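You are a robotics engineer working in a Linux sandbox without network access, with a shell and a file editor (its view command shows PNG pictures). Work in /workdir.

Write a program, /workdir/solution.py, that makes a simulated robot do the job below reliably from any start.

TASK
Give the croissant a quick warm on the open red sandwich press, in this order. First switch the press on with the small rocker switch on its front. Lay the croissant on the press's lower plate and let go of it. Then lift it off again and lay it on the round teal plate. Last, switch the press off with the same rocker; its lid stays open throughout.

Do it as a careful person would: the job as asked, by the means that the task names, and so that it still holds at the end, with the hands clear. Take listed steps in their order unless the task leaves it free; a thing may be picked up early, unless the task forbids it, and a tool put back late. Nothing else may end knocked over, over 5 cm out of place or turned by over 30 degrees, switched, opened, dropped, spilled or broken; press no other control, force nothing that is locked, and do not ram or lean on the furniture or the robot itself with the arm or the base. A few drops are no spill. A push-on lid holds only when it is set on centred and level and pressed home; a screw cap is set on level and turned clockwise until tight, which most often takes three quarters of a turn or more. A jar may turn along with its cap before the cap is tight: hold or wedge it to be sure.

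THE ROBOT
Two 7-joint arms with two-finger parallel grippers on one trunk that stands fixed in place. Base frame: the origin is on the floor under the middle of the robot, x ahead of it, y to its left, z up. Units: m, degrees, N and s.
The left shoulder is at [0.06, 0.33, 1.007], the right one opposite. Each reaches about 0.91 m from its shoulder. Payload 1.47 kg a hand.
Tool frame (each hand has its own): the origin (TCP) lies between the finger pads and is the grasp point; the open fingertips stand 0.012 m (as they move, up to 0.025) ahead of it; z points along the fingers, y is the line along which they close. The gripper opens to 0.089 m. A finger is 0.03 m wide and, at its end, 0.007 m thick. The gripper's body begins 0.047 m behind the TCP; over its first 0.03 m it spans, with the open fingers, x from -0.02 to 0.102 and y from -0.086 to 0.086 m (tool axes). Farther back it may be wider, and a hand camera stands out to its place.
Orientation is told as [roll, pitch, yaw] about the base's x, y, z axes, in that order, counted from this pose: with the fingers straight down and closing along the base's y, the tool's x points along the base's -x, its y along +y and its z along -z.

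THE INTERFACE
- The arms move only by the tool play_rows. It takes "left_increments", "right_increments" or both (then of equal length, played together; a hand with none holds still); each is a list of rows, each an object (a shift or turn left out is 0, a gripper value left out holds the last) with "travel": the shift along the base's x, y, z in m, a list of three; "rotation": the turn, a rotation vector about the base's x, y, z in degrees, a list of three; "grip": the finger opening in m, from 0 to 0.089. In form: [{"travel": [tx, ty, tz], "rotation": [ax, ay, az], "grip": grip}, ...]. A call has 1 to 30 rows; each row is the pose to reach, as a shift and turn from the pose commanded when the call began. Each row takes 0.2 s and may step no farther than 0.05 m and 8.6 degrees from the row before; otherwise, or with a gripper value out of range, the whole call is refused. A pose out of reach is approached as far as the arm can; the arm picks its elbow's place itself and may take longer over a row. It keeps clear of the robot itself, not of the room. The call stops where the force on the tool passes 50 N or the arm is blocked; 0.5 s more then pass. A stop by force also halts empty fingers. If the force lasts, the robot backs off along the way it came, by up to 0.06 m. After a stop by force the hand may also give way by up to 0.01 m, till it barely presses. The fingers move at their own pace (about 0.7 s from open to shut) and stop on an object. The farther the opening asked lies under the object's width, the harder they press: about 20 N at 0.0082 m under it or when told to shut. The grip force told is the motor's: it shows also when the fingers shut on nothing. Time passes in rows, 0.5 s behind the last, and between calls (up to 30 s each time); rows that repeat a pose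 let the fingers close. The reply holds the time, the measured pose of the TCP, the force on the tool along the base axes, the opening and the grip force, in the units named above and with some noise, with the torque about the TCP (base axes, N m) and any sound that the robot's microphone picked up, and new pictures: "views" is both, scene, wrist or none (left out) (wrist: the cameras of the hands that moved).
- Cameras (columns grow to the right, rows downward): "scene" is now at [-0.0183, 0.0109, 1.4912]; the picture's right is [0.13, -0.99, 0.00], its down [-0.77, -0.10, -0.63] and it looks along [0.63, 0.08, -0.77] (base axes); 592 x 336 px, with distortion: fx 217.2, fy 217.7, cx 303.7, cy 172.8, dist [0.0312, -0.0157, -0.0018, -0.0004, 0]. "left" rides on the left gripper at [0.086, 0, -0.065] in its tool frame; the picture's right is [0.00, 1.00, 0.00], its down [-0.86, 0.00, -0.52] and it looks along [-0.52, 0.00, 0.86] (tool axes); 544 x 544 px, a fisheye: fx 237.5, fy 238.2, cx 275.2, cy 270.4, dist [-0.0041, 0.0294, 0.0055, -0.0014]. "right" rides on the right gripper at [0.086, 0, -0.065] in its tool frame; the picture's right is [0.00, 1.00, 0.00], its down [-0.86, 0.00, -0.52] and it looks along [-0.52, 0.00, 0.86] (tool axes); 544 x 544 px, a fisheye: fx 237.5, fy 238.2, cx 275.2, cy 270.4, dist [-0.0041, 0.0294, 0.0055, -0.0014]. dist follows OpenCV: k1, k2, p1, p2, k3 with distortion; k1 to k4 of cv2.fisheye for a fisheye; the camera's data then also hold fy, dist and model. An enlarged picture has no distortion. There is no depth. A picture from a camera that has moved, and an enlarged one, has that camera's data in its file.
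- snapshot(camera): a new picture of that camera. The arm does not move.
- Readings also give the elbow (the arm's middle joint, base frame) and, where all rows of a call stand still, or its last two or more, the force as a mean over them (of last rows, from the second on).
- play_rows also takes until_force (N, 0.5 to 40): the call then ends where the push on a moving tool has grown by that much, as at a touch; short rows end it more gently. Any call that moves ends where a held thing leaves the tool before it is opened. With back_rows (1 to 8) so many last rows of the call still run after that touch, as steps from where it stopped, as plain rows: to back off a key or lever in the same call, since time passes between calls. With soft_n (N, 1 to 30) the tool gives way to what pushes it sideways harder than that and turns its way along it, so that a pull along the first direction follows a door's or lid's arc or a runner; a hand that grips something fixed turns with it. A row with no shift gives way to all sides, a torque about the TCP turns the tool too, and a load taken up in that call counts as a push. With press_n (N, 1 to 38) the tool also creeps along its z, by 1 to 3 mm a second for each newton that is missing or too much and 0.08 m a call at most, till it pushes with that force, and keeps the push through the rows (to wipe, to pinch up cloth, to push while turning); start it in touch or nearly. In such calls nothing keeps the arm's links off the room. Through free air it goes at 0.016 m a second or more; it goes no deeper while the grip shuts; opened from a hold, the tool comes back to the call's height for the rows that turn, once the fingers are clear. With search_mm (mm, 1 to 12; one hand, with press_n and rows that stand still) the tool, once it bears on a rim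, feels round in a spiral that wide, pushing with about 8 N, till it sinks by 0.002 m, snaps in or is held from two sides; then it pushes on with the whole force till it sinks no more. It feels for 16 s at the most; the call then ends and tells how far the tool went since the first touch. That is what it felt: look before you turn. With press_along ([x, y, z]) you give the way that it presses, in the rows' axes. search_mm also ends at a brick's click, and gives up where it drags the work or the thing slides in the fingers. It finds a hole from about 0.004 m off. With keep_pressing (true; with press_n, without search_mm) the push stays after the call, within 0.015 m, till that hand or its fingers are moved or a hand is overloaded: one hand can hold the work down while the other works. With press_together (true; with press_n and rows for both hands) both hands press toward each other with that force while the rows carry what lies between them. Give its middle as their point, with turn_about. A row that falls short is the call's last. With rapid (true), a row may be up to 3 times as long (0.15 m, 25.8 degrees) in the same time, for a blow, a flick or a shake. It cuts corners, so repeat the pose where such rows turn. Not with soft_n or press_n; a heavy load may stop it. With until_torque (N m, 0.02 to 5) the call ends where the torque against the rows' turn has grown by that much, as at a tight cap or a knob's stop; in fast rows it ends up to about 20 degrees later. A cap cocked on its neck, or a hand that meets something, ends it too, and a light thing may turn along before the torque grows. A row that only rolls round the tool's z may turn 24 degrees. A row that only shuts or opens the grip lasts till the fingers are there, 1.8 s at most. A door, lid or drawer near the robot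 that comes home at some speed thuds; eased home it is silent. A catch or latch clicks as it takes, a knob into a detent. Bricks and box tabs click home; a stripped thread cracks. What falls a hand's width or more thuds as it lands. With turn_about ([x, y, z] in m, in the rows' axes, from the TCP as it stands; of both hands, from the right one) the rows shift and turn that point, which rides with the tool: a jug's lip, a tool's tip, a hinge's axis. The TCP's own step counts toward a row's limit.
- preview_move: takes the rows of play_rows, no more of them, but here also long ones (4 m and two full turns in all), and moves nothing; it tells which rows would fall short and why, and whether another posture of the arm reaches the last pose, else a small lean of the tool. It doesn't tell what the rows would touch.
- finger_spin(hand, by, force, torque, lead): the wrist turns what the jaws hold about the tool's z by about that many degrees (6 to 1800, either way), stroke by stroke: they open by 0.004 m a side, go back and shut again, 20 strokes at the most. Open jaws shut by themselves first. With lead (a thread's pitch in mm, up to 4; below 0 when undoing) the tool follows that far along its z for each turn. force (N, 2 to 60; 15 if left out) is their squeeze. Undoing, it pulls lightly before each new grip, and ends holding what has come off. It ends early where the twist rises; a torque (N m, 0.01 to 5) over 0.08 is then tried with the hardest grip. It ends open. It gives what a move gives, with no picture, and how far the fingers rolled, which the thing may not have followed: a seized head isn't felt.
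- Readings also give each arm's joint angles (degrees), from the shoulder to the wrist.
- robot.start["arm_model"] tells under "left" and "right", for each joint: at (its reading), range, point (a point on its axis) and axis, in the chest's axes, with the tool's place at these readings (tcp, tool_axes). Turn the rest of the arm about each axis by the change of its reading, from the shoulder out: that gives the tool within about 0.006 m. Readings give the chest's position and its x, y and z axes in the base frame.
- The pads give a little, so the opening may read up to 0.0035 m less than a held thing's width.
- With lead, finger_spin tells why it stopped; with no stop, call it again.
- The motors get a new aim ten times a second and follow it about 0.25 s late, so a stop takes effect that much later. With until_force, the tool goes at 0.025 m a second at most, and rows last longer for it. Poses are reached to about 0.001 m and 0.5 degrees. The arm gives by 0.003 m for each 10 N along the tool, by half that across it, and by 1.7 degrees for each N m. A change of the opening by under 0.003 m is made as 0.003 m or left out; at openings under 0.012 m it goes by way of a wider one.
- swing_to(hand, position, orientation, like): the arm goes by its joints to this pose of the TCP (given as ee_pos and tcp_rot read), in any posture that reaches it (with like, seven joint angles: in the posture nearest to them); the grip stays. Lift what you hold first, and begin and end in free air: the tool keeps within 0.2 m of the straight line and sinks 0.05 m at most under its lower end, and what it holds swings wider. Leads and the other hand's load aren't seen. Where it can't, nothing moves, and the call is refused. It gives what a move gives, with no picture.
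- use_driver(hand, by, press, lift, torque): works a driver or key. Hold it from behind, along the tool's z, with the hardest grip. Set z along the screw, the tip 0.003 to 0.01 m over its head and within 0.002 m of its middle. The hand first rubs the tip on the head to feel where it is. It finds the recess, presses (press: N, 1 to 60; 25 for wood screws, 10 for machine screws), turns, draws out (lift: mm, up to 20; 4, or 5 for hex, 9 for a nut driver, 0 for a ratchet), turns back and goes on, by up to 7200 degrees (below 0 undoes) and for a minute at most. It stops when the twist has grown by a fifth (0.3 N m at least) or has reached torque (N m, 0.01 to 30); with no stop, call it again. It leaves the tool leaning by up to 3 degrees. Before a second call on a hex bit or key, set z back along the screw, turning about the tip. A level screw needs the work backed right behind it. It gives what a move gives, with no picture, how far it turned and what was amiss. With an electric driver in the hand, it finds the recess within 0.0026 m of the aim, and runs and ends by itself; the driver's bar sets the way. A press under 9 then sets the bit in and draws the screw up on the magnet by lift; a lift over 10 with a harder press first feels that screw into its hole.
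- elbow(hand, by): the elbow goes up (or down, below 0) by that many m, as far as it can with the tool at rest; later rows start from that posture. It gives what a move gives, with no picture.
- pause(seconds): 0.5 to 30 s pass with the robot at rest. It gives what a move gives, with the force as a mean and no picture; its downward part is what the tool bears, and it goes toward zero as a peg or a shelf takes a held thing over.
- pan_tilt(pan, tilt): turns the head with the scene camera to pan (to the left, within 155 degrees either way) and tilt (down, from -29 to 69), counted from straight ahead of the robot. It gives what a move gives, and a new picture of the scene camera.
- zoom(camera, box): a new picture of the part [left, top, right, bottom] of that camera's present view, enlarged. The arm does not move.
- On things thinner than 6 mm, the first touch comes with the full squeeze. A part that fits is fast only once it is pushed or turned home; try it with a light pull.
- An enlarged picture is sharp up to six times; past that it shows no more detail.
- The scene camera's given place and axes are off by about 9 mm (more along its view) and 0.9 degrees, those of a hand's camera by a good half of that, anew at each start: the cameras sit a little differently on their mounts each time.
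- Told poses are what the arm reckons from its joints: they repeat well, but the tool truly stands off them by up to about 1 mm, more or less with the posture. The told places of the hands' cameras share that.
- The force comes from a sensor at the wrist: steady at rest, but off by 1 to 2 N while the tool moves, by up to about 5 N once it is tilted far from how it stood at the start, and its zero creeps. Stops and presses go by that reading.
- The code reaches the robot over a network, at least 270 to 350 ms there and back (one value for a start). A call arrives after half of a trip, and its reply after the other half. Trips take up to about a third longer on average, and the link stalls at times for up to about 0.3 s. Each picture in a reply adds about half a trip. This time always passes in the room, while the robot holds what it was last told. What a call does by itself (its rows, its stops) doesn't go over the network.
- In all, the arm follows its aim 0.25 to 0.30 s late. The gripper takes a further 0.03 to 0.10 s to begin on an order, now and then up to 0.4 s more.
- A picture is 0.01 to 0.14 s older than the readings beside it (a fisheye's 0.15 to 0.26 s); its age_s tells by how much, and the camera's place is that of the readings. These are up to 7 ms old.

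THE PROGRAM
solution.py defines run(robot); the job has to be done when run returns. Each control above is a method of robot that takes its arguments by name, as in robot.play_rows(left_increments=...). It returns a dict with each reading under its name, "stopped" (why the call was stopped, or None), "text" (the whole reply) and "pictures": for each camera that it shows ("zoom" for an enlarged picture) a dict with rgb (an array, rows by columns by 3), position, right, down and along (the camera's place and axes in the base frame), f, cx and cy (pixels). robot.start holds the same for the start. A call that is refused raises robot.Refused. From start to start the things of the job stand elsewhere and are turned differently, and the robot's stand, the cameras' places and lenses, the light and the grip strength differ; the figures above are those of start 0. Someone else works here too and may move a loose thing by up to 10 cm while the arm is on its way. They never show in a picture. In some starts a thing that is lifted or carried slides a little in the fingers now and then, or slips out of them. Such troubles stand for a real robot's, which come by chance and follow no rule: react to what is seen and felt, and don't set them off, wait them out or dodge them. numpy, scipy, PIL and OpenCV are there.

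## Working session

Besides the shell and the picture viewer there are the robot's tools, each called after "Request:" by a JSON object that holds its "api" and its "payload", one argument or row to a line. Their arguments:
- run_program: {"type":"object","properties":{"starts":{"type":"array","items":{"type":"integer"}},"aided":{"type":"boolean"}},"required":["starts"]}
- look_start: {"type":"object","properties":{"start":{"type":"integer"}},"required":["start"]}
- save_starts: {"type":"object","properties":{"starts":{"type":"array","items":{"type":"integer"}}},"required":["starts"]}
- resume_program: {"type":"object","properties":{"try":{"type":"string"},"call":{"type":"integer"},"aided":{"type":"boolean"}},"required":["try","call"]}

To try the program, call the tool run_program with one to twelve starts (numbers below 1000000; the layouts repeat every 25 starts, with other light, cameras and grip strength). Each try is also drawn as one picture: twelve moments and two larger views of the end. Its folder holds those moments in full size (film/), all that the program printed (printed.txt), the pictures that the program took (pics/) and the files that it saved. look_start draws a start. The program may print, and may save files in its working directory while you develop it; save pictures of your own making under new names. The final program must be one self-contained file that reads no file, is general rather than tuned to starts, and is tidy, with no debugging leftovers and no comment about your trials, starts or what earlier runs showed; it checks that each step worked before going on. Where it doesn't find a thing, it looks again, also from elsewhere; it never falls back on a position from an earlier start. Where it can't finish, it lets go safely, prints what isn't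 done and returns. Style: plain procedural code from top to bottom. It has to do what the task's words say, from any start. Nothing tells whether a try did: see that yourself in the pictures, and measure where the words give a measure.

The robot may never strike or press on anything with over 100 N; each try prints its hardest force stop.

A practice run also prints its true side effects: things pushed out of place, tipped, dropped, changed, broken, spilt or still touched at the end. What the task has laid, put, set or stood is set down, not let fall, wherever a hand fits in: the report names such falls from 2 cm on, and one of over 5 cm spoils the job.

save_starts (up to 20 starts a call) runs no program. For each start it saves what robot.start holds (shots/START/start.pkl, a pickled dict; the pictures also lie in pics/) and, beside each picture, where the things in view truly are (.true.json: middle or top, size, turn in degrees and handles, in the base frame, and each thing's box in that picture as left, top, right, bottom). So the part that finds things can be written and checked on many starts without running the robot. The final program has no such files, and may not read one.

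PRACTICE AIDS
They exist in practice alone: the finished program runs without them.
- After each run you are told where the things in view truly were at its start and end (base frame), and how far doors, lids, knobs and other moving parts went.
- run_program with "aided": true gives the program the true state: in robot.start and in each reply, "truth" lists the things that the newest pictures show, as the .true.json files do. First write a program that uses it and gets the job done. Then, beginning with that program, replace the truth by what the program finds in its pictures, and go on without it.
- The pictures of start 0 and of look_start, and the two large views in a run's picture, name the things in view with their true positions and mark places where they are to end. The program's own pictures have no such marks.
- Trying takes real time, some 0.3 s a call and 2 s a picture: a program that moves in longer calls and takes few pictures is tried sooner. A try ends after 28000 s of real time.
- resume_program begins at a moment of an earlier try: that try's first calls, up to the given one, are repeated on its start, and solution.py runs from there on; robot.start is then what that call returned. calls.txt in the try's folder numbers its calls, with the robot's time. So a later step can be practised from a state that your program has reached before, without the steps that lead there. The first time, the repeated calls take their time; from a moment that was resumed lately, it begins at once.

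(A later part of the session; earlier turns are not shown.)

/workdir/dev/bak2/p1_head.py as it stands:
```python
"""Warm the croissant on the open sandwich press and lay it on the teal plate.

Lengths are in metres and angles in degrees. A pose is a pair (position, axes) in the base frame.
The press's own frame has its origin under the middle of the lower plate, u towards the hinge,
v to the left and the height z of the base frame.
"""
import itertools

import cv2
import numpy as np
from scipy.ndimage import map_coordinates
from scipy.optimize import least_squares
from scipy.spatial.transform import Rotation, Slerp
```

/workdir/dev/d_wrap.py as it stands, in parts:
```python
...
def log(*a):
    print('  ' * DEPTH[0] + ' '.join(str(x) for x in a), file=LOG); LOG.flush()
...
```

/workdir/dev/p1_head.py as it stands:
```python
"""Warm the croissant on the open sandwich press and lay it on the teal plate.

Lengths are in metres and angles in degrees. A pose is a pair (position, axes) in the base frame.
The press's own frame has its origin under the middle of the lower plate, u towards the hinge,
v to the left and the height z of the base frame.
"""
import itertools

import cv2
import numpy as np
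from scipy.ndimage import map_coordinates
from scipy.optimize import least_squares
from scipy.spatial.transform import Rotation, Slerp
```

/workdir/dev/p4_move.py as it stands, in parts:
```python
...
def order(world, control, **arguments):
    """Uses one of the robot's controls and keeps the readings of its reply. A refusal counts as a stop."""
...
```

```bash
cd /workdir/dev && cat p2_see.py
```

```text
WORKTOP = 0.9
UP = np.array([0.0, 0.0, 1.0])
HANDS = {'left': 1, 'right': -1}

# The sandwich press and the worktop's front edge, in the press's frame.
GRILL_HALF = (0.102, 0.135)
GRILL_TOP = WORKTOP + 0.058
PRESS_FRONT = -0.1145
PRESS_SIDE = 0.15
WORKTOP_EDGE = -0.35
ROCKER_FACE = -0.123
ROCKER_MIDDLE = WORKTOP + 0.028
ROCKER_LEVER = 0.007
LAMP_LIT = 0.14
WARMING_SECONDS = 3

PLATE_RADIUS = 0.095
PLATE_WELL = WORKTOP + 0.006
PLATE_RIM = WORKTOP + 0.016

# The croissant is modelled as a slightly bent chain of flattened balls.
CROISSANT_HALF_HEIGHT = 0.027
CROISSANT_HALF_WIDTH = 0.032
CHAIN = np.array([[0.058 * part, 0.0166 * part ** 2, 0] for part in np.linspace(-1, 1, 15)])
CHAIN_RADIUS = CROISSANT_HALF_WIDTH - 0.019 * np.abs(np.linspace(-1, 1, 15)) ** 1.56


# ---------------------------------------------------------------- geometry

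def turn(axes, degrees):
    return Rotation.from_euler(axes, degrees, degrees=True).as_matrix()


def heading_of(vector):
    return np.degrees(np.arctan2(vector[1], vector[0]))


def wrap(degrees, period=360):
    return (degrees + period / 2) % period - period / 2


def tool_axes(heading, tilt):
    """The fingers lean from straight down towards the heading, with the camera on top."""
    return turn('ZY', [heading, -tilt]) @ np.diag([1.0, -1.0, -1.0])


def to_base(frame, points):
    return frame[0] + np.asarray(points, float) @ frame[1].T


def to_frame(frame, points):
    return (np.asarray(points, float) - frame[0]) @ frame[1]


def grid(*axes):
    return np.stack(np.meshgrid(*axes, indexing='ij'), -1).reshape(-1, len(axes)).astype(float)


# ---------------------------------------------------------------- pictures

def project(pic, points):
    """Columns and rows at which points of the base frame show; negative where they are out of view."""
    offset = np.asarray(points, float) - pic['position']
    x, y, z = offset @ pic['right'], offset @ pic['down'], offset @ pic['along']
    k = pic['dist']
    radius = np.hypot(x, y) + 1e-9
    angle = np.arctan2(radius, z)
    if pic['model'] == 'fisheye':
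        bent = angle * (1 + k[0] * angle ** 2 + k[1] * angle ** 4 + k[2] * angle ** 6 + k[3] * angle ** 8)
        a, b = x * bent / radius, y * bent / radius
        seen = bent * pic['f'] < 0.485 * pic['rgb'].shape[1]
    else:
        seen = angle < 1.05
        a, b = x / np.where(seen, z, 1), y / np.where(seen, z, 1)
        r2 = a * a + b * b
        gain = 1 + k[0] * r2 + k[1] * r2 ** 2 + k[4] * r2 ** 3
        a, b = (a * gain + 2 * k[2] * a * b + k[3] * (r2 + 2 * a * a),
                b * gain + 2 * k[3] * a * b + k[2] * (r2 + 2 * b * b))
    return np.where(seen, pic['cx'] + pic['f'] * a, -9), np.where(seen, pic['cy'] + pic['fy'] * b, -9)


def sight_lines(pic, pixels):
    """Unit vectors of the base frame through pixels given as (column, row)."""
    lens = np.array([[pic['f'], 0, pic['cx']], [0, pic['fy'], pic['cy']], [0, 0, 1]])
    undo = cv2.fisheye.undistortPoints if pic['model'] == 'fisheye' else cv2.undistortPoints
    flat = undo(np.asarray(pixels, float).reshape(-1, 1, 2), lens, np.asarray(pic['dist'], float))[:, 0]
    lines = flat[:, :1] * pic['right'] + flat[:, 1:] * pic['down'] + pic['along']
    return lines / np.linalg.norm(lines, axis=1, keepdims=True)


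def on_level(pic, pixels, height):
    """Where the pixels lie if they are at this height."""
    lines = sight_lines(pic, pixels)
    return pic['position'] + lines * (height - pic['position'][2]) / np.minimum(lines[:, 2:], -0.05)


def sample(pic, layer, points, unseen=0.0):
    """The values of one of the picture's layers at points of the base frame."""
    columns, rows = project(pic, points)
    return map_coordinates(pic[layer], [rows, columns], order=1, cval=unseen)


def with_colours(picture):
    """The picture with layers for the colours that matter, taken relative to its own white."""
    rgb = cv2.GaussianBlur(picture['rgb'].astype(np.float32), (0, 0), 0.7)
    spots = rgb[::4, ::4].reshape(-1, 3)
    paleness = spots.min(axis=1)
    low, high = np.percentile(paleness, [78, 95])
    white = np.median(spots[(paleness >= low) & (paleness <= high)], axis=0)
    hue, saturation, value = cv2.split(cv2.cvtColor(rgb / np.maximum(white, 1), cv2.COLOR_RGB2HSV))
    layers = {
        'value': value,
        'saturation': saturation,
        'dark': np.clip((0.58 - value) / 0.22, 0, 1) * np.clip((0.75 - saturation * (value > 0.25)) / 0.3, 0, 1),
        'red': ((hue < 12) | (hue > 330)) & (saturation > 0.42) & (value > 0.25),
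        'crust': (hue > 13) & (hue < 52) & (saturation > 0.43) & (value > 0.25),
        'teal': (hue > 145) & (hue < 203) & (saturation > 0.13) & (value > 0.4),
        'pale': (saturation < 0.3) & (value > 0.68),
    }
    return {**picture, **{name: layer.astype(np.float32) for name, layer in layers.items()}}


def outlines(pic, layer, least_area):
    """The outlines of the largest patches of one colour, as pixels.

    Left out are the bites that shine and shadow leave, and where the edge of the view cuts a patch off.
    """
    half = np.array(pic[layer].shape[::-1]) / 2
    view_shape = 2 if pic['model'] == 'fisheye' else np.inf
    mask = pic[layer].astype(np.uint8)
    mask = cv2.morphologyEx(mask, cv2.MORPH_OPEN, np.ones((3, 3), np.uint8))
    mask = cv2.morphologyEx(mask, cv2.MORPH_CLOSE, np.ones((5, 5), np.uint8))
    found = []
    for outline in sorted(cv2.findContours(mask, cv2.RETR_EXTERNAL, cv2.CHAIN_APPROX_NONE)[0], key=cv2.contourArea)[-5:]:
        area = cv2.contourArea(outline)
        hull = cv2.polylines(np.zeros_like(mask), [cv2.convexHull(outline)], True, 1, int(3 + np.sqrt(area) / 14))
        pixels = outline[hull[outline[:, 0, 1], outline[:, 0, 0]] > 0, 0]
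        pixels = pixels[np.linalg.norm(pixels / half - 1, view_shape, axis=1) < 0.975]
        if area >= least_area and len(pixels) > 15:
            found.append(pixels)
    return found


# ---------------------------------------------------------------- finding things

def press_match(pic, guesses, gap):
    """How well each guess (x, y, heading) explains a black plate with a red front and a black lid."""
    depth, width = GRILL_HALF
    front = grid([-depth], np.linspace(-0.125, 0.125, 12), [GRILL_TOP - 0.009])
    back = grid([depth], [-0.13, -0.115, 0.115, 0.13], [GRILL_TOP - 0.003])
    left = grid(np.linspace(-0.08, 0.09, 6), [width], [GRILL_TOP - 0.005])
    edge = np.vstack([front, back, left, left * [1, -1, 1]])
    outward = gap * np.repeat([[-1, 0, 0], [1, 0, 0], [0, 1, 0], [0, -1, 0]], [12, 4, 6, 6], axis=0)
    face = grid([PRESS_FRONT], np.linspace(-0.12, 0.12, 12), [ROCKER_MIDDLE + 0.004])
    plate = grid([-0.06, 0, 0.06], [-0.1, 0, 0.1], [GRILL_TOP])
    lid = grid([0.145], [-0.09, 0, 0.09], [GRILL_TOP + 0.08, GRILL_TOP + 0.12])
    axes = turn('z', guesses[:, 2:]).transpose(0, 2, 1)
    origins = guesses[:, None] * [1, 1, 0]

    def mean(layer, points, unseen=0.0):
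        return sample(pic, layer, origins + points @ axes, unseen).mean(axis=1)

    return (0.45 * (mean('dark', edge - outward) - mean('dark', edge + outward, 1.0))
            + 0.3 * (mean('red', face) - mean('red', face - [0.025, 0, 0]))
            + 0.15 * mean('dark', plate) + 0.1 * mean('dark', lid))


def find_press(pic):
    """The press's frame and how well it fits (at most 1), or None."""
    rows, columns = np.nonzero(pic['red'])
    if len(rows) < 30:
        return None
    pixels = np.stack([columns, rows], axis=1)[::max(1, len(rows) // 120)]
    guesses = np.array([[*(spot - turn('z', heading) @ [PRESS_FRONT, v, 0])[:2], heading]
                        for heading in range(-80, 81, 10) for v in (-0.09, -0.03, 0.03, 0.09)
                        for spot in on_level(pic, pixels, ROCKER_MIDDLE)])
    best = guesses[np.argmax(press_match(pic, guesses, 0.025))]
    steps = grid(*[np.arange(-3, 4)] * 3) * [1, 1, 350]
    for step, gap in ((0.008, 0.02), (0.004, 0.012), (0.002, 0.007), (0.001, 0.004), (0.0005, 0.003)):
        guesses = best + steps * step
        match = press_match(pic, guesses, gap)
        best = guesses[match > match.max() - 0.004].mean(axis=0)
    fit = press_match(pic, best[None], 0.012)[0]
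    return {'frame': (best * [1, 1, 0], turn('z', best[2])), 'fit': fit} if fit > 0.6 else None


def find_rocker(pic, press):
    """The rocker is the red bump that stands out of the press's front: its v, or None."""
    us, vs = np.arange(-0.15, -0.09, 0.0005), np.arange(-0.135, 0.135, 0.0005)
    red = sample(pic, 'red', to_base(press, grid(us, vs, [ROCKER_MIDDLE]))).reshape(len(us), -1) > 0.5
    front = np.where(red.any(axis=0), us[red.argmax(axis=0)], us[-1])
    bump = [min(np.median(front[i - 26:i - 17]), np.median(front[i + 18:i + 27])) - np.median(front[i - 9:i + 10])
            for i in range(26, len(vs) - 26)]
    if max(bump) < 0.0025:
        return None
    i = 26 + int(np.argmax(bump))
    near = slice(i - 26, i + 27)
    return vs[near][front[near] < front[i] + 0.5 * max(bump)].mean()


def camera_shift(pic, pose):
    """How far a hand camera sits from its told place (tool axes), by the outline of its open fingers."""
    inner, outer, tip = 0.0445, 0.0515, 0.0125
    edge = np.vstack([grid(np.linspace(-0.01, 0.01, 5), [inner], [tip]),
                      grid([0.0138], [0.047, 0.048, 0.049, 0.05], [tip - 0.0012]),
                      grid([0.015], [outer], np.linspace(0.003, 0.008, 3)),
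                      grid([-0.015], [inner], np.linspace(-0.018, 0.006, 5))])
    outward = np.repeat([[0, -0.5, 0.7], [0.7, 0, 0.7], [0, 1, 0], [-0.7, -0.7, 0]], [5, 4, 3, 5], axis=0)
    edge, outward = (np.vstack([one, one * [1, -1, 1]]) for one in (edge, outward))
    best = np.zeros(3)
    for step, gap in ((0.002, 0.003), (0.0007, 0.0015), (0.0003, 0.001)):
        shifts = best + step * grid(*[np.arange(-6, 7)] * 3)
        inside, outside = (sample(pic, 'dark', to_base(pose, edge + side * gap * outward - shifts[:, None]))
                           for side in (-1, 1))
        match = (inside - outside).mean(axis=1)
        best = shifts[match > match.max() - 0.01].mean(axis=0)
    return {'shift': best, 'fit': match.max()}


def lamp_glow(pic, press, rocker):
    """How much brighter the pilot lamp beside the rocker is than what lies left and right of it."""
    spots = grid(np.arange(-0.121, -0.109, 0.001), rocker + np.arange(0.02, 0.03, 0.001), [ROCKER_MIDDLE])
    left, middle, right = (sample(pic, 'value', to_base(press, spots + [0, aside, 0])) for aside in (0.007, 0, -0.007))
    return (middle - np.maximum(left, right)).max()


def find_plate(pic):
    """The middle of the teal plate's well and how much of its rim shows, or None."""
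    patches = outlines(pic, 'teal', 80)
    if len(patches) > 1:
        patches.append(np.vstack(patches))
    spokes = turn('z', np.arange(0, 360, 5)[:, None])[:, :, 0]
    found = []
    for patch in patches:
        rim = on_level(pic, patch[::max(1, len(patch) // 200)], PLATE_RIM)[:, :2]
        guesses = np.median(rim, axis=0) + grid(*[np.arange(-0.1, 0.1, 0.005)] * 2)
        misses = np.linalg.norm(rim - guesses[:, None], axis=2) - PLATE_RADIUS
        guess = guesses[np.argmin(np.clip(np.abs(misses), 0, 0.01).sum(axis=1))]
        x, y = least_squares(lambda c: np.linalg.norm(rim - c, axis=1) - PLATE_RADIUS, guess,
                             loss='cauchy', f_scale=0.003).x
        inside, outside = ([x, y, PLATE_RIM] + (PLATE_RADIUS + gap) * spokes for gap in (-0.01, 0.012))
        on_rim = (sample(pic, 'teal', inside) > 0.5) & (sample(pic, 'teal', outside, 1.0) < 0.5)
        if on_rim.mean() > 0.3 and np.median(sample(pic, 'value', inside)[on_rim]) > 0.5:
            found.append({'middle': np.array([x, y, PLATE_WELL]), 'fit': on_rim.mean()})
    return max(found, key=lambda plate: plate['fit'], default=None)


def chain_frame(shape):
    """The frame of the chain for a croissant (x, y, z, heading, dip, roll). Rolled on its side, it stands higher."""
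    rise = (CROISSANT_HALF_WIDTH - CROISSANT_HALF_HEIGHT) * np.sin(np.radians(shape[5])) ** 2
    return shape[:3] + rise * UP, turn('ZYX', shape[3:])


def chain_gaps(shape, origin, lines):
    """How far each sight line passes outside a croissant."""
    middle, axes = chain_frame(shape)
    rounding = axes * [1, 1, CROISSANT_HALF_WIDTH / CROISSANT_HALF_HEIGHT]
    balls, lines = CHAIN - (origin - middle) @ rounding, lines @ rounding
    along = (lines @ balls.T) / np.linalg.norm(lines, axis=1, keepdims=True)
    return (np.sqrt(np.maximum((balls ** 2).sum(axis=1) - along ** 2, 0)) - CHAIN_RADIUS).min(axis=1)


def support_height(world, spot):
    """The height of what lies under this spot: the press, the teal plate or the worktop."""
    u, v, _ = to_frame(world['press'], spot)
    if u > PRESS_FRONT and abs(v) < GRILL_HALF[1] + 0.01:
        return GRILL_TOP
    if world['plate'] is not None and np.linalg.norm(spot[:2] - world['plate'][:2]) < PLATE_RADIUS:
        return PLATE_WELL
    return WORKTOP


def lies_flat(world, frame):
    """Whether a croissant in this frame has one level surface right under its whole body."""
    body = to_base(frame, [[0, 0, 0], [0.045, 0, 0], [-0.045, 0, 0], [0, 0.018, 0], [0, -0.018, 0]])
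    return all(abs(spot[2] - CROISSANT_HALF_HEIGHT - support_height(world, spot)) < 0.004 for spot in body)


def could_lie_at(world, middle):
    """Whether a croissant with this middle is over the worktop, and neither sunk into it nor far above it."""
    rise = middle[2] - CROISSANT_HALF_HEIGHT - WORKTOP
    return to_frame(world['press'], middle)[0] > WORKTOP_EDGE and -0.005 < rise < 0.075


def fit_croissant(pic, outline, guess, slack):
    """Fits the chain to an outline. Height and dip may leave the guess by about slack; in doubt it lies on its base."""
    lines = sight_lines(pic, outline[::max(1, len(outline) // 120)])
    grain = 0.0012 + 0.004 * np.linalg.norm(guess[:3] - pic['position'])

    def misses(shape):
        gaps = chain_gaps(shape, pic['position'], lines) / grain
        hidden = -np.sqrt(np.log1p(gaps ** 2))
        return np.concatenate([np.where(gaps < 0, hidden, gaps), (shape[[2, 4]] - guess[[2, 4]]) / slack * 3,
                               [10 * np.sin(np.radians(shape[5]))]])

    fit = least_squares(misses, guess, x_scale=[0.01, 0.01, 0.01, 10, 10, 45], loss='soft_l1', f_scale=2, max_nfev=40)
    gaps = chain_gaps(fit.x, pic['position'], lines) / grain
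    spine = to_base(chain_frame(fit.x), CHAIN)
    crust = sample(pic, 'crust', spine) > 0.3
    if crust.mean() < 0.45 or np.percentile(sample(pic, 'value', spine)[crust], 75) < 0.5:
        return None
    quality = np.mean(np.abs(gaps) < 1.5) - 2 * np.mean(gaps > 2.5) - 0.5 * np.mean(sample(pic, 'pale', spine))
    return {'frame': (fit.x[:3], turn('ZY', fit.x[3:5])), 'fit': quality, 'cost': fit.cost / len(lines)}


def find_croissant(world, pic):
    """The frame of the croissant where it lies (x along it) and how well it fits, or None."""
    found = []
    for outline in outlines(pic, 'crust', 60):
        fits = []
        for height in np.array([WORKTOP, PLATE_WELL, GRILL_TOP]) + CROISSANT_HALF_HEIGHT:
            spots = on_level(pic, outline, height)
            middle = spots.mean(axis=0)
            if np.linalg.norm(middle[:2]) > 1.4 or np.ptp(spots, axis=0).max() > 0.25:
                continue
            heading = heading_of(np.linalg.eigh(np.cov(spots[:, :2].T))[1][:, 1])
            fits += [fit_croissant(pic, outline, np.array([*middle, heading + swivel, 0, roll]), [0.0005, 0.5])
                     for swivel, roll in ((0, 0), (0, 90), (0, 180), (0, 270), (60, 0), (60, 180), (120, 0), (120, 180))]
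        fits = sorted(filter(None, fits), key=lambda fit: fit['cost'])
        flat = [fit for fit in fits if fit['fit'] > 0.7 and lies_flat(world, fit['frame'])]
        if fits and not flat:
            middle, axes = fits[0]['frame']
            fits += [fit_croissant(pic, outline, np.array([*middle, heading_of(axes[:, 0]), dip, roll]), [0.03, 30])
                     for dip, roll in itertools.product((-15, 15), (0, 180))]
        likely = [fit for fit in flat or fits if fit and fit['fit'] > 0.35 and could_lie_at(world, fit['frame'][0])]
        if likely:
            best = min(likely, key=lambda fit: fit['cost'])
            found.append({**best, 'fit': best['fit'] if flat else best['fit'] / 2})
    return max(found, key=lambda fit: fit['fit'], default=None)


def track_croissant(pic, expected):
    """The frame of a croissant that still lies much as expected, from a picture taken close to it, or None."""
    middle, axes = expected
    guess = [*middle, heading_of(axes[:, 0]), -np.degrees(np.arcsin(axes[2, 0]))]
    fits = [fit_croissant(pic, outline, np.array([*guess, roll]), [0.0005, 0.5])
            for outline in outlines(pic, 'crust', 2000) for roll in (0, 90, 180, 270)]
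    return min((fit for fit in fits if fit and fit['fit'] > 0.35), default=None,
               key=lambda fit: fit['cost'] + 15 * np.linalg.norm(fit['frame'][0] - middle))


def find_neighbour(views, side):
    """The front (u) and near side (v) of a dark appliance on one side of the press, or None.

    Each view is a picture and the press's frame in it. Only what is dark in two views stands on the worktop.
    Its side is taken from the nearest view, at the line of shadow along its foot.
    """
    us, vs = np.arange(-0.24, 0.12, 0.002), side * np.arange(0.21, 0.75, 0.002)
    spots = grid(us, vs, [WORKTOP + 0.012])
    votes = sum((sample(pic, 'value', to_base(press, spots), 1.0) < 0.36)
                * (sample(pic, 'saturation', to_base(press, spots)) < 0.45) for pic, press in views)
    dark = (votes >= min(2, len(views))).reshape(len(us), -1).astype(np.uint8)
    dark = cv2.morphologyEx(dark, cv2.MORPH_OPEN, np.ones((7, 7), np.uint8)).ravel() > 0
    if dark.sum() < 60:
        return None
    front, rough = spots[dark, 0].min(), side * (side * spots[dark, 1]).min()
    pic, press = min(views, key=lambda view: np.linalg.norm(to_base(view[1], [front, rough, WORKTOP]) - view[0]['position']))
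    vs = rough + side * np.arange(-0.06, 0.008, 0.001)
    foot = to_base(press, grid(front + np.arange(0.01, 0.2, 0.004), vs, [WORKTOP + 0.012]))
    return front, vs[sample(pic, 'value', foot, 1.0).reshape(-1, len(vs)).mean(axis=0).argmin()]
```

```bash
cd /workdir/dev && cat build.sh d_wrap.py summ.py hs.sh lg.sh t_plan.py t_route.py x6.py; ls /workdir /workdir/* -d; ls /workdir/tries 2>/dev/null | tail -20
```

```text
#!/bin/sh
cd /workdir/dev
if [ "$1" = final ]; then cat p1_head.py p2_see.py p3_plan.py p4_move.py p5_job.py > ../solution.py
else cat p1_head.py p2_see.py p3_plan.py p4_move.py p5_job.py d_wrap.py $2 > ../solution.py; fi
python3 -m py_compile ../solution.py && wc -l ../solution.py


# ======== development wrapper (not part of the final program)
import pickle, time, traceback, types
LOG = open('log.txt', 'w')
DATA = []
TRUTH = {}
DEPTH = [0]
W = [None]
def log(*a):
    print('  ' * DEPTH[0] + ' '.join(str(x) for x in a), file=LOG); LOG.flush()
def brief(x):
    if isinstance(x, dict):
        if 'rgb' in x: return 'pic'
        if 'robot' in x: return ''
        return '{' + ' '.join(f'{k}:{brief(v)}' for k, v in x.items()) + '}'
    if isinstance(x, tuple) and len(x) == 2 and getattr(x[1], 'shape', 0) == (3, 3):
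        e = Rotation.from_matrix(x[1]).as_euler('ZYX', degrees=True)
        return f'<{np.round(x[0], 4).tolist()} {np.round(e).astype(int).tolist()}>'
    if isinstance(x, (list, tuple)):
        return f'[{len(x)}..{brief(x[-1])}]' if len(x) > 4 else '(' + ','.join(brief(v) for v in x) + ')'
    if isinstance(x, np.ndarray): return str(np.round(x, 4).tolist()) if x.size < 5 else 'arr'
    if isinstance(x, float): return f'{x:.4g}'
    if callable(x): return x.__name__
    return str(x)
def traced(name, quiet=False):
    f = globals()[name]
    def g(*a, **k):
        if a and isinstance(a[0], dict) and 'robot' in a[0]: W[0] = a[0]
        if not quiet: log(name, *[brief(x) for x in a], *[f'{q}={brief(v)}' for q, v in k.items()])
        DEPTH[0] += 1
        t0 = time.process_time()
        try: r = f(*a, **k)
        finally: DEPTH[0] -= 1
        extra = ''
        if name in ('find_croissant', 'track_croissant') and r and 'croissant' in TRUTH:
            c = TRUTH['croissant']; extra = f"ERR {((r['frame'][0] - c['centre']) * 1000).round(1).tolist()} {wrap(heading_of(r['frame'][1][:, 0]) - c['yaw'], 180):.1f}"
        if name == 'find_plate' and r and 'teal plate' in TRUTH:
            extra = f"ERR {((r['middle'] - TRUTH['teal plate']['centre'])[:2] * 1000).round(1).tolist()}"
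        if name == 'find_press' and r and 'second sandwich press plate' in TRUTH:
            extra = f"ERR {((r['frame'][0] - TRUTH['second sandwich press plate']['top'])[:2] * 1000).round(1).tolist()}"
        if name == 'choose_transfer' and r:
            extra = str(grid([0, 180], [0, 15, 25, 35, 42, 49, 55], [-27, -20, -10, 0, 10, 20, 27], [-20, -10, 0, 10, 20])[r[1]])
        log(('' if quiet else '=> ') + name, brief(r), extra, f'({time.process_time() - t0:.1f}s)' if time.process_time() - t0 > 1.5 else '')
        return r
    g.__name__ = name
    globals()[name] = g
for _n in 'survey inspect_press choose_transfer reach_round squeeze lift push_clear carry_to set_down transfer lay_croissant push_rocker switch_press let_go find_again choose_goal'.split():
    if _n in globals(): traced(_n)
for _n in 'find_press find_rocker camera_shift lamp_glow find_plate find_croissant find_neighbour track_croissant go_to'.split():
    if _n in globals(): traced(_n, True)
def held(p, r):
    c = [t for t in r.get('truth', []) if t['name'] == 'croissant']
    if not c or np.linalg.norm(c[0]['centre'] - p[0]) > 0.13: return ''
    c = c[0]; h = turn('z', heading_of(p[1][:, 0] + p[1][:, 2]))
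    return f"C{((c['centre'] - p[0]) @ h * 1000).round().astype(int).tolist()} y{c['yaw']:.0f} t{c.get('tilt')} foot{c['foot_top_z'][0]}"
class Proxy:
    def __init__(s, robot): s.r = robot; s.start = robot.start; s.Refused = robot.Refused; s.n = 0; s.last = dict(robot.start)
    def __getattr__(s, name):
        def call(**k):
            s.n += 1
            try: r = getattr(s.r, name)(**k)
            except Exception as e:
                log(f'#{s.n} {name} REFUSED', str(e)[:300]); raise
            s.last.update(r)
            for t in r.get('truth', []): TRUTH[t['name']] = t
            hand = k.get('hand') or ('left' if 'left_increments' in k else 'right' if 'right_increments' in k else None)
            if name == 'pause': log(f"#{s.n} t{r['time_s']} pause", *[f"{h} {r[h + '_gripper_width']} {r[h + '_gripper_force']} {r.get(h + '_mean force')}" for h in HANDS if r[h + '_gripper_width'] < 0.08], r['stopped'] or '')
            elif name == 'preview_move':
                if 'would fall short' in r['text']: log(f'#{s.n} preview', r['text'][:260])
            elif hand:
                p = pose_of({'readings': s.last}, hand)
                heard = [l for l in r['text'].split('\n') if l.startswith('heard')]
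                log(f"#{s.n} t{r['time_s']} {name} {hand} n{len(k.get(hand + '_increments', []))}", brief(p), 'F', r[hand + '_contact_force'], 'w', r[hand + '_gripper_width'], r[hand + '_gripper_force'],
                    'J', [round(j) for j in r[hand + '_joint angles'] + [1000 * e for e in r[hand + '_elbow']]], held(p, r), ('STOP ' + r['stopped'][:110]) if r['stopped'] else '', *heard)
            for cam, pic in (r.get('pictures') or {}).items():
                log(f'#{s.n} picture {cam}')
                DATA.append({'n': s.n, 'cam': cam, 'pic': pic, 'truth': dict(TRUTH), 'stack': [f.name for f in traceback.extract_stack()],
                             'pose': pose_of({'readings': s.last}, cam) if cam in HANDS else None, 'width': s.last.get(cam + '_gripper_width'),
                             'world': {q: v for q, v in (W[0] or {}).items() if q not in ('robot', 'readings', 'views')}.copy() | {'camera_shift': dict((W[0] or {}).get('camera_shift', {}))}})
            return r
        return call
_run = run
def run(robot):
    for t in robot.start.get('truth', []): TRUTH[t['name']] = t
    try: _run(Proxy(robot))
    except Exception: log(traceback.format_exc()); raise
    finally: pickle.dump(DATA, open('data.pkl', 'wb'))
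import sys,glob,re,os
for d in sorted(sum([glob.glob(f'/workdir/runs/{a}*') for a in sys.argv[1:]],[]),key=lambda d:(d.split('/')[-1][:3],int(d.split('start')[-1]))):
    L=open(d+'/log.txt').read()
    g=lambda p:re.findall(p,L)
    print(os.path.basename(d),'t',g(r' t(\d+)\.')[-1],'|',open(d+'/printed.txt').read().strip()[:18],'| push',len(g(r'\n\s*push_rocker')),'click',len(g('heard: .*click')),'lamp',[round(float(x),2) for x in g(r'lamp_glow (\S+)')],
      '| tr',''.join(x[0] for x in g(r'=> transfer (\w+)')),[h[0]+re.sub(r'[ .]+',',',x.strip(' .')) for h,x in g(r'choose_transfer \((\w+),.*\[\s*\d+\.([^\]]*)\]')],
      '| rr',''.join(x[0] for x in g(r'=> reach_round (\w+)')),'| short',len(g('would fall short')),'goF',len(g('go_to False')),'ref',len(g('REFUSED')),'surv',len(g('=> survey')),'regoal',len(g('=> choose_goal')),
      '|',set(x[:50] for x in g(r'STOP [^:]*: (.*)') if 'force on the tool changed' not in x) or '',set(x for x in g(r'heard: (.*)') if x!='click') or '','TRACEBACK' if 'Traceback' in L else '')
#!/bin/sh
# compact in-hand history for all runs with this prefix
for d in $(ls /workdir/runs | grep "^$1"); do echo "== $d"; /workdir/dev/hl.sh $d | grep "^#" | grep -v pause | sed -E 's/<[^>]*>//; s/ t[0-9.]+ / /; s/ (left|right) / /; s/F \[[^,]*,[^,]*, /z/; s/\] w 0\.0/ w/; s/STOP row [0-9]+ : //; s/foot0?/f/; s/, /,/g; s/ y-?[0-9]+//' | cut -c1-70 | awk '{printf "%s | ", $0} END {print ""}' | sed -E 's/#[0-9]+ //g; s/  +/ /g' ; done
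#!/bin/sh
# lg.sh RUN PATTERN N: compact log from the first match on
f=/workdir/runs/$1/log.txt; n=$(grep -n "$2" $f | head -1| cut -d: -f1)
sed -n "$n,\$p" $f | sed -E 's/ J \[[^]]*\]//; s/STOP stopped in row ([0-9]+) \([a-z ]*\): /STOP \1 /; s/play_rows //; s/ cost:[0-9.]*//' | grep -v "go_to True\|picture\|choose_transfer  (\|=> let_go\|find_again\|camera_shift\|find_plate\|^ *reach_round\|^ *squeeze\|^ *lift\|^ *set_down\|^ *let_go" | cut -c1-190 | sed 's/^ *//' | head -n $3
exec(open('p1_head.py').read()+open('p2_see.py').read()+open('p3_plan.py').read())
import json,time,sys
G=grid([0, 180], [0, 15, 25, 35, 42, 49, 55], [-27, -20, -10, 0, 10, 20, 27], [-20, -10, 0, 10, 20])
def layout(s):
    T={}
    for c in ['scene','left','right']:
        for t in json.load(open(f'../shots/{s}/pics/000_{c}.true.json'))['things']: T[t['name']]=t
    pp=T['second sandwich press plate']
    w={'press':(np.array(pp['top'][:2]+[0.]),turn('z',pp['yaw']+90)),'plate':np.array(T['teal plate']['centre'][:2]+[PLATE_WELL]),'neighbours':[(-0.114,-0.429),(-0.145,0.405)],'setbacks':{'left':[],'right':[]}}
    return w,(np.array(T['croissant']['centre']),turn('z',T['croissant']['yaw']))
def desc(w,o):
    return '%.1f %s g%s -> %s h%d'%(o[0],o[1][0],G[o[2]][1:].astype(int),(to_frame(w['press'],o[3][0])[:2]*1000).round().astype(int),wrap(heading_of(o[3][1][:,0])+G[o[2]][0]))
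if __name__=='__main__':
  for s in range(25):
    w,c=layout(s); t0=time.time()
    gg=grill_goals(w); o=transfer_options(w,c,gg); t1=time.time()
    if not o: print(s,'NONE',np.min(gg[1]),[np.min(grasp_costs(w,h,[c])) for h in HANDS]); continue
    o2=transfer_options(w,o[0][3],plate_goals(w))
    rr=[]
    for a,oo in ((c,o[0]),(o[0][3],o2[0])):
        _,h,g,goal=oo
        A=grasp_pose(a,g);B=grasp_pose(goal,g)
        balls=np.vstack([hand_balls(0.06),croissant_balls((to_frame(A,a[0]),A[1].T@a[1]))])
        r=find_route(w,h,(A[0]+CARRY_HEIGHT*UP,A[1]),(B[0]+CARRY_HEIGHT*UP,B[1]),balls,low=True)
        rr.append(r and round(max(p[0][2] for p in r),3))
    print(s,desc(w,o[0]),'|',desc(w,o2[0]),rr,'%.1fs %.1fs'%(t1-t0,time.time()-t1))
# offline: plans for displaced croissants, with the true clearance of each carrying route
exec(open('t_plan.py').read().split("if __name__")[0])
exec(open('p4_move.py').read()); exec(open('p5_job.py').read().split('def choose_transfer')[0])
rng=np.random.default_rng(int(sys.argv[2]))
def free(w,c,m=0.0):
    b=croissant_balls(c); b[:,3]=CHAIN_RADIUS[::2]; p=to_frame(w['press'],b[:,:3])
    for lo,hi in [([-0.118,-0.148],[0.3,0.148]),([-0.122,-2],[1,-0.432]),([0.21,-2],[1,2])]:
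        g=np.linalg.norm(np.maximum(np.maximum(np.array(lo)-p[:,:2],p[:,:2]-hi),0),axis=1)
        if (g<b[:,3]+m).any(): return False
    return p[:,0].min()>-0.35
tot=0; res={}
for s in range(25):
    w,c=layout(s); gg=grill_goals(w); out=[]; n=0; wg=None
    while n<int(sys.argv[1]):
        a=rng.uniform(0,2*np.pi); r=rng.uniform(0.05,0.1)*(n>0); c2=(c[0]+[r*np.cos(a),r*np.sin(a),0],c[1])
        if n and not free(w,c2,0.005): continue
        n+=1; w['croissant']=c2; tag='NONE'
        for name in 'DW':
            if name=='W': wg=wg or stopovers(w,gg)
            for k,(_,h,g,goal) in enumerate(transfer_options(w,c2,gg if name=='D' else wg)[:25]):
                park=np.array([0.38,0.42*HANDS[h],1.22]),tool_axes(-5*HANDS[h],45)
                ap=find_route(w,h,park,grasp_pose(c2,g,HOVER),hand_balls(OPEN),c2)
                A=grasp_pose(c2,g); ca=carrying_route(w,h,g,(A[0]+CARRY_HEIGHT*UP,A[1]),goal)
                if ap and ca:
                    L=sum(np.linalg.norm(p[0]-q[0]) for p,q in zip(ca,ca[1:])); tag=name+('' if k==0 else '+')
                    out.append(f"{tag}{k or ''}:{L:.2f}/{max(p[0][2] for p in ca):.2f}"); break
            if tag!='NONE': break
        if tag=='NONE': out.append(f"NONE{(to_frame(w['press'],c2[0])[:2]*1000).astype(int)}")
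        res[tag]=res.get(tag,0)+1
    print(s,*out)
print(res)

# test only: lets the croissant fall at a chosen point of a carry
import zlib
_carry = carry_to
FAKE = {}
def carry_to(world, hand, grasp, goal, goals_of):
    if not FAKE:
        rng = np.random.default_rng(zlib.crc32(world['robot'].start['pictures']['scene']['rgb'].tobytes()))
        FAKE.update(which=int(rng.integers(2)), at=rng.uniform(-0.012, 0.05), n=0)
    if FAKE['n'] == FAKE['which']:
        route = in_steps([pose_of(world, hand), *carrying_route(world, hand, grasp, pose_of(world, hand), goal)], 0.002)
        mids = np.array([to_frame(world['press'], p[0] - p[1] @ GRASPS['axes'][grasp].T @ GRASPS['position'][grasp]) for p in route])
        out = np.maximum(PRESS_FRONT - mids[:, 0], np.abs(mids[:, 1]) - PRESS_SIDE)
        i = int(np.argmin(np.abs(out - FAKE['at'])))
        log('FAKE SLIP', FAKE, mids[i])
        follow(world, hand, route[:i + 1], CARRY_STEP)
        set_fingers(world, hand, OPEN)
        follow(world, hand, [shifted(pose_of(world, hand), 0.05 * UP)], CARRY_STEP)
        set_fingers(world, hand, SOFT_HOLD)
        FAKE['n'] += 1
        return
    FAKE['n'] += 1
    return _carry(world, hand, grasp, goal, goals_of)
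/workdir
/workdir/__pycache__
/workdir/dev
/workdir/pics
/workdir/runs
/workdir/shots
/workdir/solution.py
/workdir/start0
```

```bash
cd /workdir/dev && python3 summ.py 025; ./lg.sh 025_start213 choose_transfer 75; ls ../runs | grep ^025
```

```text
025_start201 t 176 | The croissant was  | push 2 click 2 lamp [0.48, 0.0] | tr TT ['r15,-27,0', 'r49,0,0'] | rr TT | short 0 goF 0 ref 0 surv 1 regoal 0 |   
025_start206 t 200 | The croissant was  | push 2 click 2 lamp [0.51, 0.01] | tr TT ['r0,-27,0', 'l49,0,0'] | rr TT | short 0 goF 0 ref 0 surv 1 regoal 0 |   
025_start208 t 182 | The croissant was  | push 2 click 2 lamp [0.25, 0.01] | tr TT ['r49,-10,-10', 'r49,0,0'] | rr TT | short 0 goF 0 ref 0 surv 1 regoal 0 |   
025_start213 t 244 | The croissant was  | push 2 click 2 lamp [0.53, 0.01] | tr FFTT ['r35,20,10', 'r42,20,10', 'r49,10,10', 'l42,0,0'] | rr TTTT | short 0 goF 0 ref 0 surv 1 regoal 0 | {'the held thing left the tool; the commanded pose i'}  
025_start223 t 202 | The croissant was  | push 2 click 2 lamp [0.35, 0.02] | tr TT ['r35,20,10', 'l49,0,0'] | rr TT | short 0 goF 0 ref 0 surv 1 regoal 0 | {'the held thing left the tool; the commanded pose i'}  
025_start226 t 177 | The croissant was  | push 2 click 2 lamp [0.36, 0.03] | tr TT ['r15,-27,0', 'r55,0,0'] | rr TT | short 0 goF 0 ref 0 surv 1 regoal 0 |   
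025_start231 t 204 | The croissant was  | push 2 click 2 lamp [0.39, 0.01] | tr TT ['r0,-27,0', 'l49,0,0'] | rr TT | short 0 goF 0 ref 0 surv 1 regoal 0 |   
=> choose_transfer (right,378,<[0.8107, 0.0002, 0.985] [160, 0, 0]>) [180.  35.  20.  10.] 
#32 t61.6 right n13 <[0.8084, -0.304, 0.9971] [-84, -32, -156]> F [0.0, 0.2, -0.5] w 0.0887 0.0 C[31, 27, -70] y-82 t0 foot0.9 
find_croissant {frame:<[0.8462, -0.3193, 0.927] [98, 0, 0]> fit:1} ERR [1.2, 2.7, -0.0] -0.0 
#34 t65.7 right n10 <[0.8247, -0.3092, 0.9758] [-86, -33, -156]> F [-0.1, -0.4, -0.1] w 0.0887 0.0 C[19, 14, -49] y-82 t0 foot0.9 
track_croissant {frame:<[0.8461, -0.3188, 0.9269] [98, 0, 0]> fit:1} ERR [1.1, 3.2, -0.1] -0.2 
#36 t70.2 right n15 <[0.833, -0.3124, 0.9558] [-86, -33, -156]> F [-0.1, -0.2, -0.6] w 0.0887 0.2 C[13, 8, -29] y-82 t0 foot0.9 
track_croissant {frame:<[0.8462, -0.3191, 0.9268] [98, 0, 0]> fit:0.9615} ERR [1.2, 2.9, -0.2] 0.1 
#38 t74.2 right n13 <[0.84, -0.3142, 0.9384] [-85, -32, -156]> F [-0.1, -0.3, 0.2] w 0.0887 0.0 C[9, 2, -11] y-82 t0 foot0.9 
track_croissant {frame:<[0.846, -0.3197, 0.9268] [98, 0, 0]> fit:0.8615} ERR [1.0, 2.3, -0.2] 0.4 
=> reach_round True  
#40 t76.5 right n1 <[0.8397, -0.3137, 0.9397] [-85, -32, -156]> F [-0.3, -0.7, 2.3] w 0.0531 13.2 C[10, 5, -13] y-80 t3 foot0.898 
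#41 t77.9 pause right 0.0525 11.2 [-0.11, -0.43, 0.12] 
=> squeeze True  
#42 t80.0 right n6 <[0.8401, -0.3141, 0.9638] [-85, -32, -156]> F [-0.1, -0.4, -0.1] w 0.056 0.0 C[14, 17, -35] y-76 t31 foot0.889 STOP 6 the held thing left the tool; the commanded po
=> lift False  
=> set_down False  
#43 t81.2 right n1 <[0.8401, -0.3142, 0.9639] [-85, -32, -156]> F [-0.2, -0.3, 0.0] w 0.0887 0.1 C[15, 17, -35] y-76 t31 foot0.889 
#44 t83.8 right n9 <[0.815, -0.3063, 1.0229] [-85, -32, -156]> F [-0.3, -0.5, -0.3] w 0.0887 0.1 C[32, 37, -94] y-76 t31 foot0.889 
find_croissant {frame:<[0.8613, -0.3192, 0.927] [104, 0, 0]> fit:0.9938} ERR [0.3, 2.8, -2.0] 0.2 
=> transfer False  (2.5s)
transfer  grill_goals
=> choose_transfer (right,413,<[0.8107, 0.0002, 0.985] [160, 0, 0]>) [180.  42.  20.  10.] 
#48 t87.6 right n2 <[0.8275, -0.3055, 0.9969] [-83, -39, -154]> F [-0.1, -0.7, 0.2] w 0.0887 0.1 C[29, 23, -68] y-76 t31 foot0.889 
find_croissant {frame:<[0.8612, -0.3198, 0.927] [104, 0, 0]> fit:0.9839} ERR [0.2, 2.2, -2.0] 0.1 
#50 t91.6 right n9 <[0.8368, -0.3085, 0.9738] [-83, -39, -154]> F [-0.2, -0.7, 0.1] w 0.0887 0.1 C[23, 16, -45] y-76 t31 foot0.889 
track_croissant {frame:<[0.861, -0.32, 0.9269] [104, 0, 0]> fit:0.9859} ERR [-0.0, 2.0, -2.1] 0.4 
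#52 t95.7 right n14 <[0.8462, -0.3119, 0.9558] [-83, -39, -154]> F [-0.5, -0.5, 0.0] w 0.0887 0.0 C[15, 9, -27] y-76 t31 foot0.889 
track_croissant {frame:<[0.8609, -0.32, 0.9268] [104, 0, 0]> fit:0.9504} ERR [-0.1, 2.0, -2.2] 0.3 
#54 t99.9 right n14 <[0.854, -0.3142, 0.938] [-83, -39, -154]> F [-0.3, -0.6, 0.1] w 0.0887 0.0 C[10, 3, -9] y-76 t31 foot0.889 
track_croissant {frame:<[0.8606, -0.3197, 0.9267] [104, 0, 0]> fit:0.8145} ERR [-0.4, 2.3, -2.3] 0.2 
=> reach_round True  
#56 t103.1 right n1 <[0.8537, -0.3138, 0.9382] [-83, -39, -153]> F [0.1, -0.1, 1.2] w 0.0597 6.5 C[11, 4, -9] y-75 t31 foot0.889 STOP 1 the held thing left the tool; the commanded pose
#57 t104.5 pause right 0.06 8.0 [-0.19, -0.59, 0.49] 
=> squeeze True  
#58 t105.9 right n6 <[0.8534, -0.3143, 0.9508] [-83, -39, -153]> F [-0.4, -0.4, -0.5] w 0.056 0.9 C[11, 5, -14] y-73 t38 foot0.895 STOP 4 the held thing left the tool; the commanded po
=> lift False  
=> set_down False  
#59 t107.4 right n1 <[0.8534, -0.3143, 0.9506] [-83, -39, -153]> F [-0.2, -0.5, 0.0] w 0.0887 0.1 C[11, -2, -22] y-72 t31 foot0.889 
#60 t110.0 right n9 <[0.8258, -0.307, 1.009] [-83, -39, -153]> F [0.2, -0.7, -0.6] w 0.0887 0.1 C[29, 20, -80] y-72 t31 foot0.889 
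find_croissant {frame:<[0.8564, -0.3222, 0.9269] [108, 0, 0]> fit:0.9944} ERR [0.4, 2.8, -2.1] -0.1 
=> transfer False  (2.2s)
transfer  grill_goals
=> choose_transfer (right,443,<[0.8107, 0.0002, 0.985] [160, 0, 0]>) [180.  49.  10.  10.] 
#64 t113.8 right n2 <[0.831, -0.2999, 0.9985] [-73, -48, -165]> F [0.4, -0.6, -0.1] w 0.0887 0.1 C[34, 11, -70] y-72 t31 foot0.889 
find_croissant {frame:<[0.8566, -0.3237, 0.927] [108, 0, 0]> fit:1} ERR [0.6, 1.3, -2.0] -0.0 
#66 t117.8 right n9 <[0.8386, -0.3076, 0.9738] [-74, -48, -165]> F [-0.4, -0.4, 0.3] w 0.0887 0.0 C[23, 8, -45] y-72 t31 foot0.889 
track_croissant {frame:<[0.8564, -0.3231, 0.9269] [108, 0, 0]> fit:1} ERR [0.4, 1.9, -2.1] -0.1 
#68 t121.8 right n13 <[0.8443, -0.3117, 0.9563] [-74, -48, -165]> F [-0.1, -0.7, 0.1] w 0.0887 0.0 C[17, 4, -27] y-72 t31 foot0.889 
track_croissant {frame:<[0.8565, -0.3232, 0.9268] [108, 0, 0]> fit:0.9836} ERR [0.5, 1.8, -2.2] -0.0 
#70 t126.0 right n14 <[0.8509, -0.3159, 0.9369] [-73, -48, -165]> F [0.1, -0.6, -0.1] w 0.0887 0.0 C[10, 0, -8] y-72 t31 foot0.889 
track_croissant {frame:<[0.8561, -0.3234, 0.9268] [110, 0, 0]> fit:0.7955} ERR [0.1, 1.6, -2.2] 1.9 
=> reach_round True  
#72 t128.6 right n1 <[0.8508, -0.3152, 0.9383] [-73, -48, -165]> F [-0.3, -0.3, 2.0] w 0.0571 3.0 C[12, 1, -9] y-71 t30 foot0.889 
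#73 t129.9 pause right 0.0571 3.6 [-0.14, -0.55, 2.35] 
=> squeeze True  
#74 t132.0 right n6 <[0.8503, -0.3158, 0.9626] [-73, -48, -166]> F [0.0, -0.7, -1.0] w 0.0571 3.3 C[11, 2, -9] y-71 t30 foot0.914 
=> lift True  
carry_to  right 443 <[0.8107, 0.0002, 0.985] [160, 0, 0]> grill_goals
#75 t137.8 right n25 <[0.8012, -0.001, 1.0201] [-22, -48, -164]> F [0.3, -1.3, -0.9] w 0.0571 2.5 C[12, 2, -9] y-19 t30 foot0.971 
=> carry_to None  
#76 t142.5 right n18 <[0.8019, -0.0, 0.9963] [-22, -48, -164]> F [0.2, -0.4, 0.1] w 0.0571 3.1 C[11, 1, -9] y-19 t30 foot0.947 STOP 18 the force on the tool changed by as much as was a
=> set_down True  
#77 t143.9 right n1 <[0.8019, -0.0, 0.9963] [-22, -48, -164]> F [0.3, -0.1, -0.3] w 0.0887 0.0 C[12, 2, -8] y-19 t31 foot0.947 
#78 t146.5 right n9 <[0.7778, -0.0068, 1.0564] [-22, -48, -164]> F [0.2, -0.4, -0.8] w 0.0887 0.1 C[34, 13, -68] y-19 t31 foot0.947 
find_croissant {frame:<[0.8134, 0.0001, 0.985] [-19, 0, 0]> fit:0.9589} ERR [-0.6, 0.1, -3.0] 0.3 
=> transfer True  (2.0s)
=> lay_croissant True  (6.7s)
#80 t151.3 pause 
lay_croissant  plate_goals on_plate
transfer  plate_goals
#82 t157.4 right n24 <[0.3792, -0.4203, 1.2203] [5, -45, -180]> F [0.5, -0.4, -0.5] w 0.0887 0.1  
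#83 t158.4 swing_to right n0 <[0.3797, -0.4202, 1.2202] [5, -45, -180]> F [0.5, -0.6, -0.6] w 0.0887 0.0  
=> choose_transfer (left,402,<[0.5913, 0.2766, 0.933] [170, 0, 0]>) [180.  42.   0.   0.] 
#86 t165.2 left n25 <[0.7908, 0.0071, 1.0556] [-19, -42, 180]> F [-1.1, -0.8, 0.1] w 0.0887 0.1 C[24, 1, -68] y-19 t31 foot0.947 
find_croissant {frame:<[0.8144, -0.0009, 0.985] [161, 0, 0]> fit:0.9159} ERR [0.4, -0.9, -3.0] 0.1 
025_start201
025_start206
025_start208
025_start213
025_start223
025_start226
025_start231
```

```bash
cd /workdir/dev && cat > t_gr.py <<'EOF'
import sys,glob,re,os,collections
rows=[]
for d in sorted(sum([glob.glob(f'/workdir/runs/{a}*') for a in sys.argv[1:]],[])):
    try: L=open(d+'/log.txt').read()
    except: continue
    for blk in re.split(r'\n\s*transfer ',L)[1:]:
        m=re.findall(r'choose_transfer \((\w+),.*\[\s*(\d+)\.([^\]]*)\]',blk)
        if not m: continue
        g=tuple(int(float(x)) for x in m[-1][2].split())
        s=re.search(r'=> reach_round True.*?\n(.*?)=> squeeze (\w+)',blk,re.S)
        if not s: continue
        f=[float(x) for x in re.findall(r' w [0-9.]+ ([0-9.]+)',s.group(1))]+[float(x) for x in re.findall(r'pause \w+ [0-9.]+ ([0-9.]+)',s.group(1))]
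        w=re.findall(r' w ([0-9.]+)',s.group(1))
        t=re.findall(r' t(\d+) foot',blk[:s.start()])
        li=re.search(r'=> lift (\w+)',blk); sd=re.search(r'=> set_down (\w+)',blk)
        rows.append((g,os.path.basename(d),max(f) if f else None,w[-1] if w else None,t[-1] if t else '?',li and li.group(1)[0],sd and sd.group(1)[0],'FAKE' in blk))
by=collections.defaultdict(list)
for r in rows: by[r[0]].append(r)
for g in sorted(by):
    rs=by[g]
    fs=[r[2] for r in rs if r[2] is not None]
    bad=[f'{r[1][:3]}/{r[1].split("start")[1]}(f{r[2]},t{r[4]},{r[5]}{r[6]})' for r in rs if not r[7] and (r[5]!='T' or r[6]!='T' or (r[2] or 0)>6.5)]
    print(g,len(rs),'f %.1f-%.1f'%(min(fs),max(fs)) if fs else '',*bad)
EOF
python3 t_gr.py 016 017 018 019 020 021 022 023 024 025
```

```text
(0, -27, 0) 3 f 3.2-3.3
(0, 10, 0) 2 f 3.3-3.4 023/205(f3.3,t180,TF)
(15, -27, 0) 3 f 3.2-3.4
(15, 10, 0) 2 f 3.4-3.8
(35, 0, 0) 7 f 2.9-4.2 023/202(f2.9,t107,TF)
(35, 10, 0) 1 f 2.9-2.9
(35, 20, 10) 2 f 3.9-13.2 025/213(f13.2,t0,FF)
(42, -10, -10) 1 f 3.9-3.9 023/206(f3.9,t149,TF)
(42, -10, 0) 1 f 3.0-3.0
(42, 0, 0) 24 f 3.3-5.8
(42, 10, 20) 1 f 6.1-6.1
(42, 20, 10) 1 f 8.0-8.0 025/213(f8.0,t31,FF)
(49, -10, -10) 2 f 3.9-4.4
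(49, -10, 0) 1 f 3.0-3.0
(49, 0, 0) 30 f 0.6-5.1 023/202(f1.5,t107,NoneNone) 023/202(f1.2,t107,NoneNone) 023/202(f1.0,t107,NoneNone) 023/202(f1.4,t107,FF) 023/202(f0.7,t107,NoneNone) 023/202(f0.6,t107,NoneNone) 023/202(f0.8,t107,NoneNone) 023/202(f1.4,t107,NoneNone)
(49, 10, -20) 1 f 3.1-3.1 024/203(f3.1,t107,FF)
(49, 10, 0) 1 f 3.7-3.7
(49, 10, 10) 3 f 3.6-5.0
(49, 10, 20) 1 f 6.2-6.2 019/23(f6.2,t0,TF)
(55, -10, -20) 1 f 7.3-7.3 018/6(f7.3,t0,TT)
(55, 0, -20) 1 f 2.6-2.6 024/203(f2.6,t73,FF)
(55, 0, 0) 5 f 3.4-4.5
(55, 10, 0) 1 f 3.3-3.3
```

```bash
cd /workdir/dev && sed -n 36,44p ../runs/025_start213/calls.txt | cut -c1-220; cat > x7.py <<'EOF'
def run(robot):
    world = {'robot': robot, 'readings': robot.start}
    hand = 'right'
    def show(tag, r):
        c = [t for t in r.get('truth', []) if t['name'] == 'croissant']
        print(tag, r['time_s'], r['right_ee_pos'], r['right_contact_force'], r['right_ft_torque'], r['right_gripper_width'], r['right_gripper_force'], r['stopped'], c and (c[0]['centre'], c[0]['yaw'], c[0].get('tilt')))
    r = order(world, 'pause', seconds=0.5); show('start', r)
    for g in (0.075, 0.069, 0.065, 0.061, 0.0565):
        r = order(world, 'play_rows', right_increments=[{'grip': g}]); show(g, r)
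        r = order(world, 'pause', seconds=0.5); show('  p', r)
    r = order(world, 'snapshot', camera='right'); show('pic', r)
    r = order(world, 'snapshot', camera='scene'); show('pic', r)
    for k in range(3):
        r = order(world, 'play_rows', right_increments=[{'travel': [0, 0, 0.003]}]); show('up', r)
    r = order(world, 'snapshot', camera='right'); show('pic', r)
EOF
cat p1_head.py p2_see.py p3_plan.py p4_move.py x7.py > ../solution.py
```

```text
36 70.2 s play_rows
37 70.5 s snapshot
38 74.2 s play_rows
39 74.5 s snapshot
40 76.5 s play_rows
41 77.9 s pause
42 80.0 s play_rows
43 81.2 s play_rows
44 83.8 s play_rows
```

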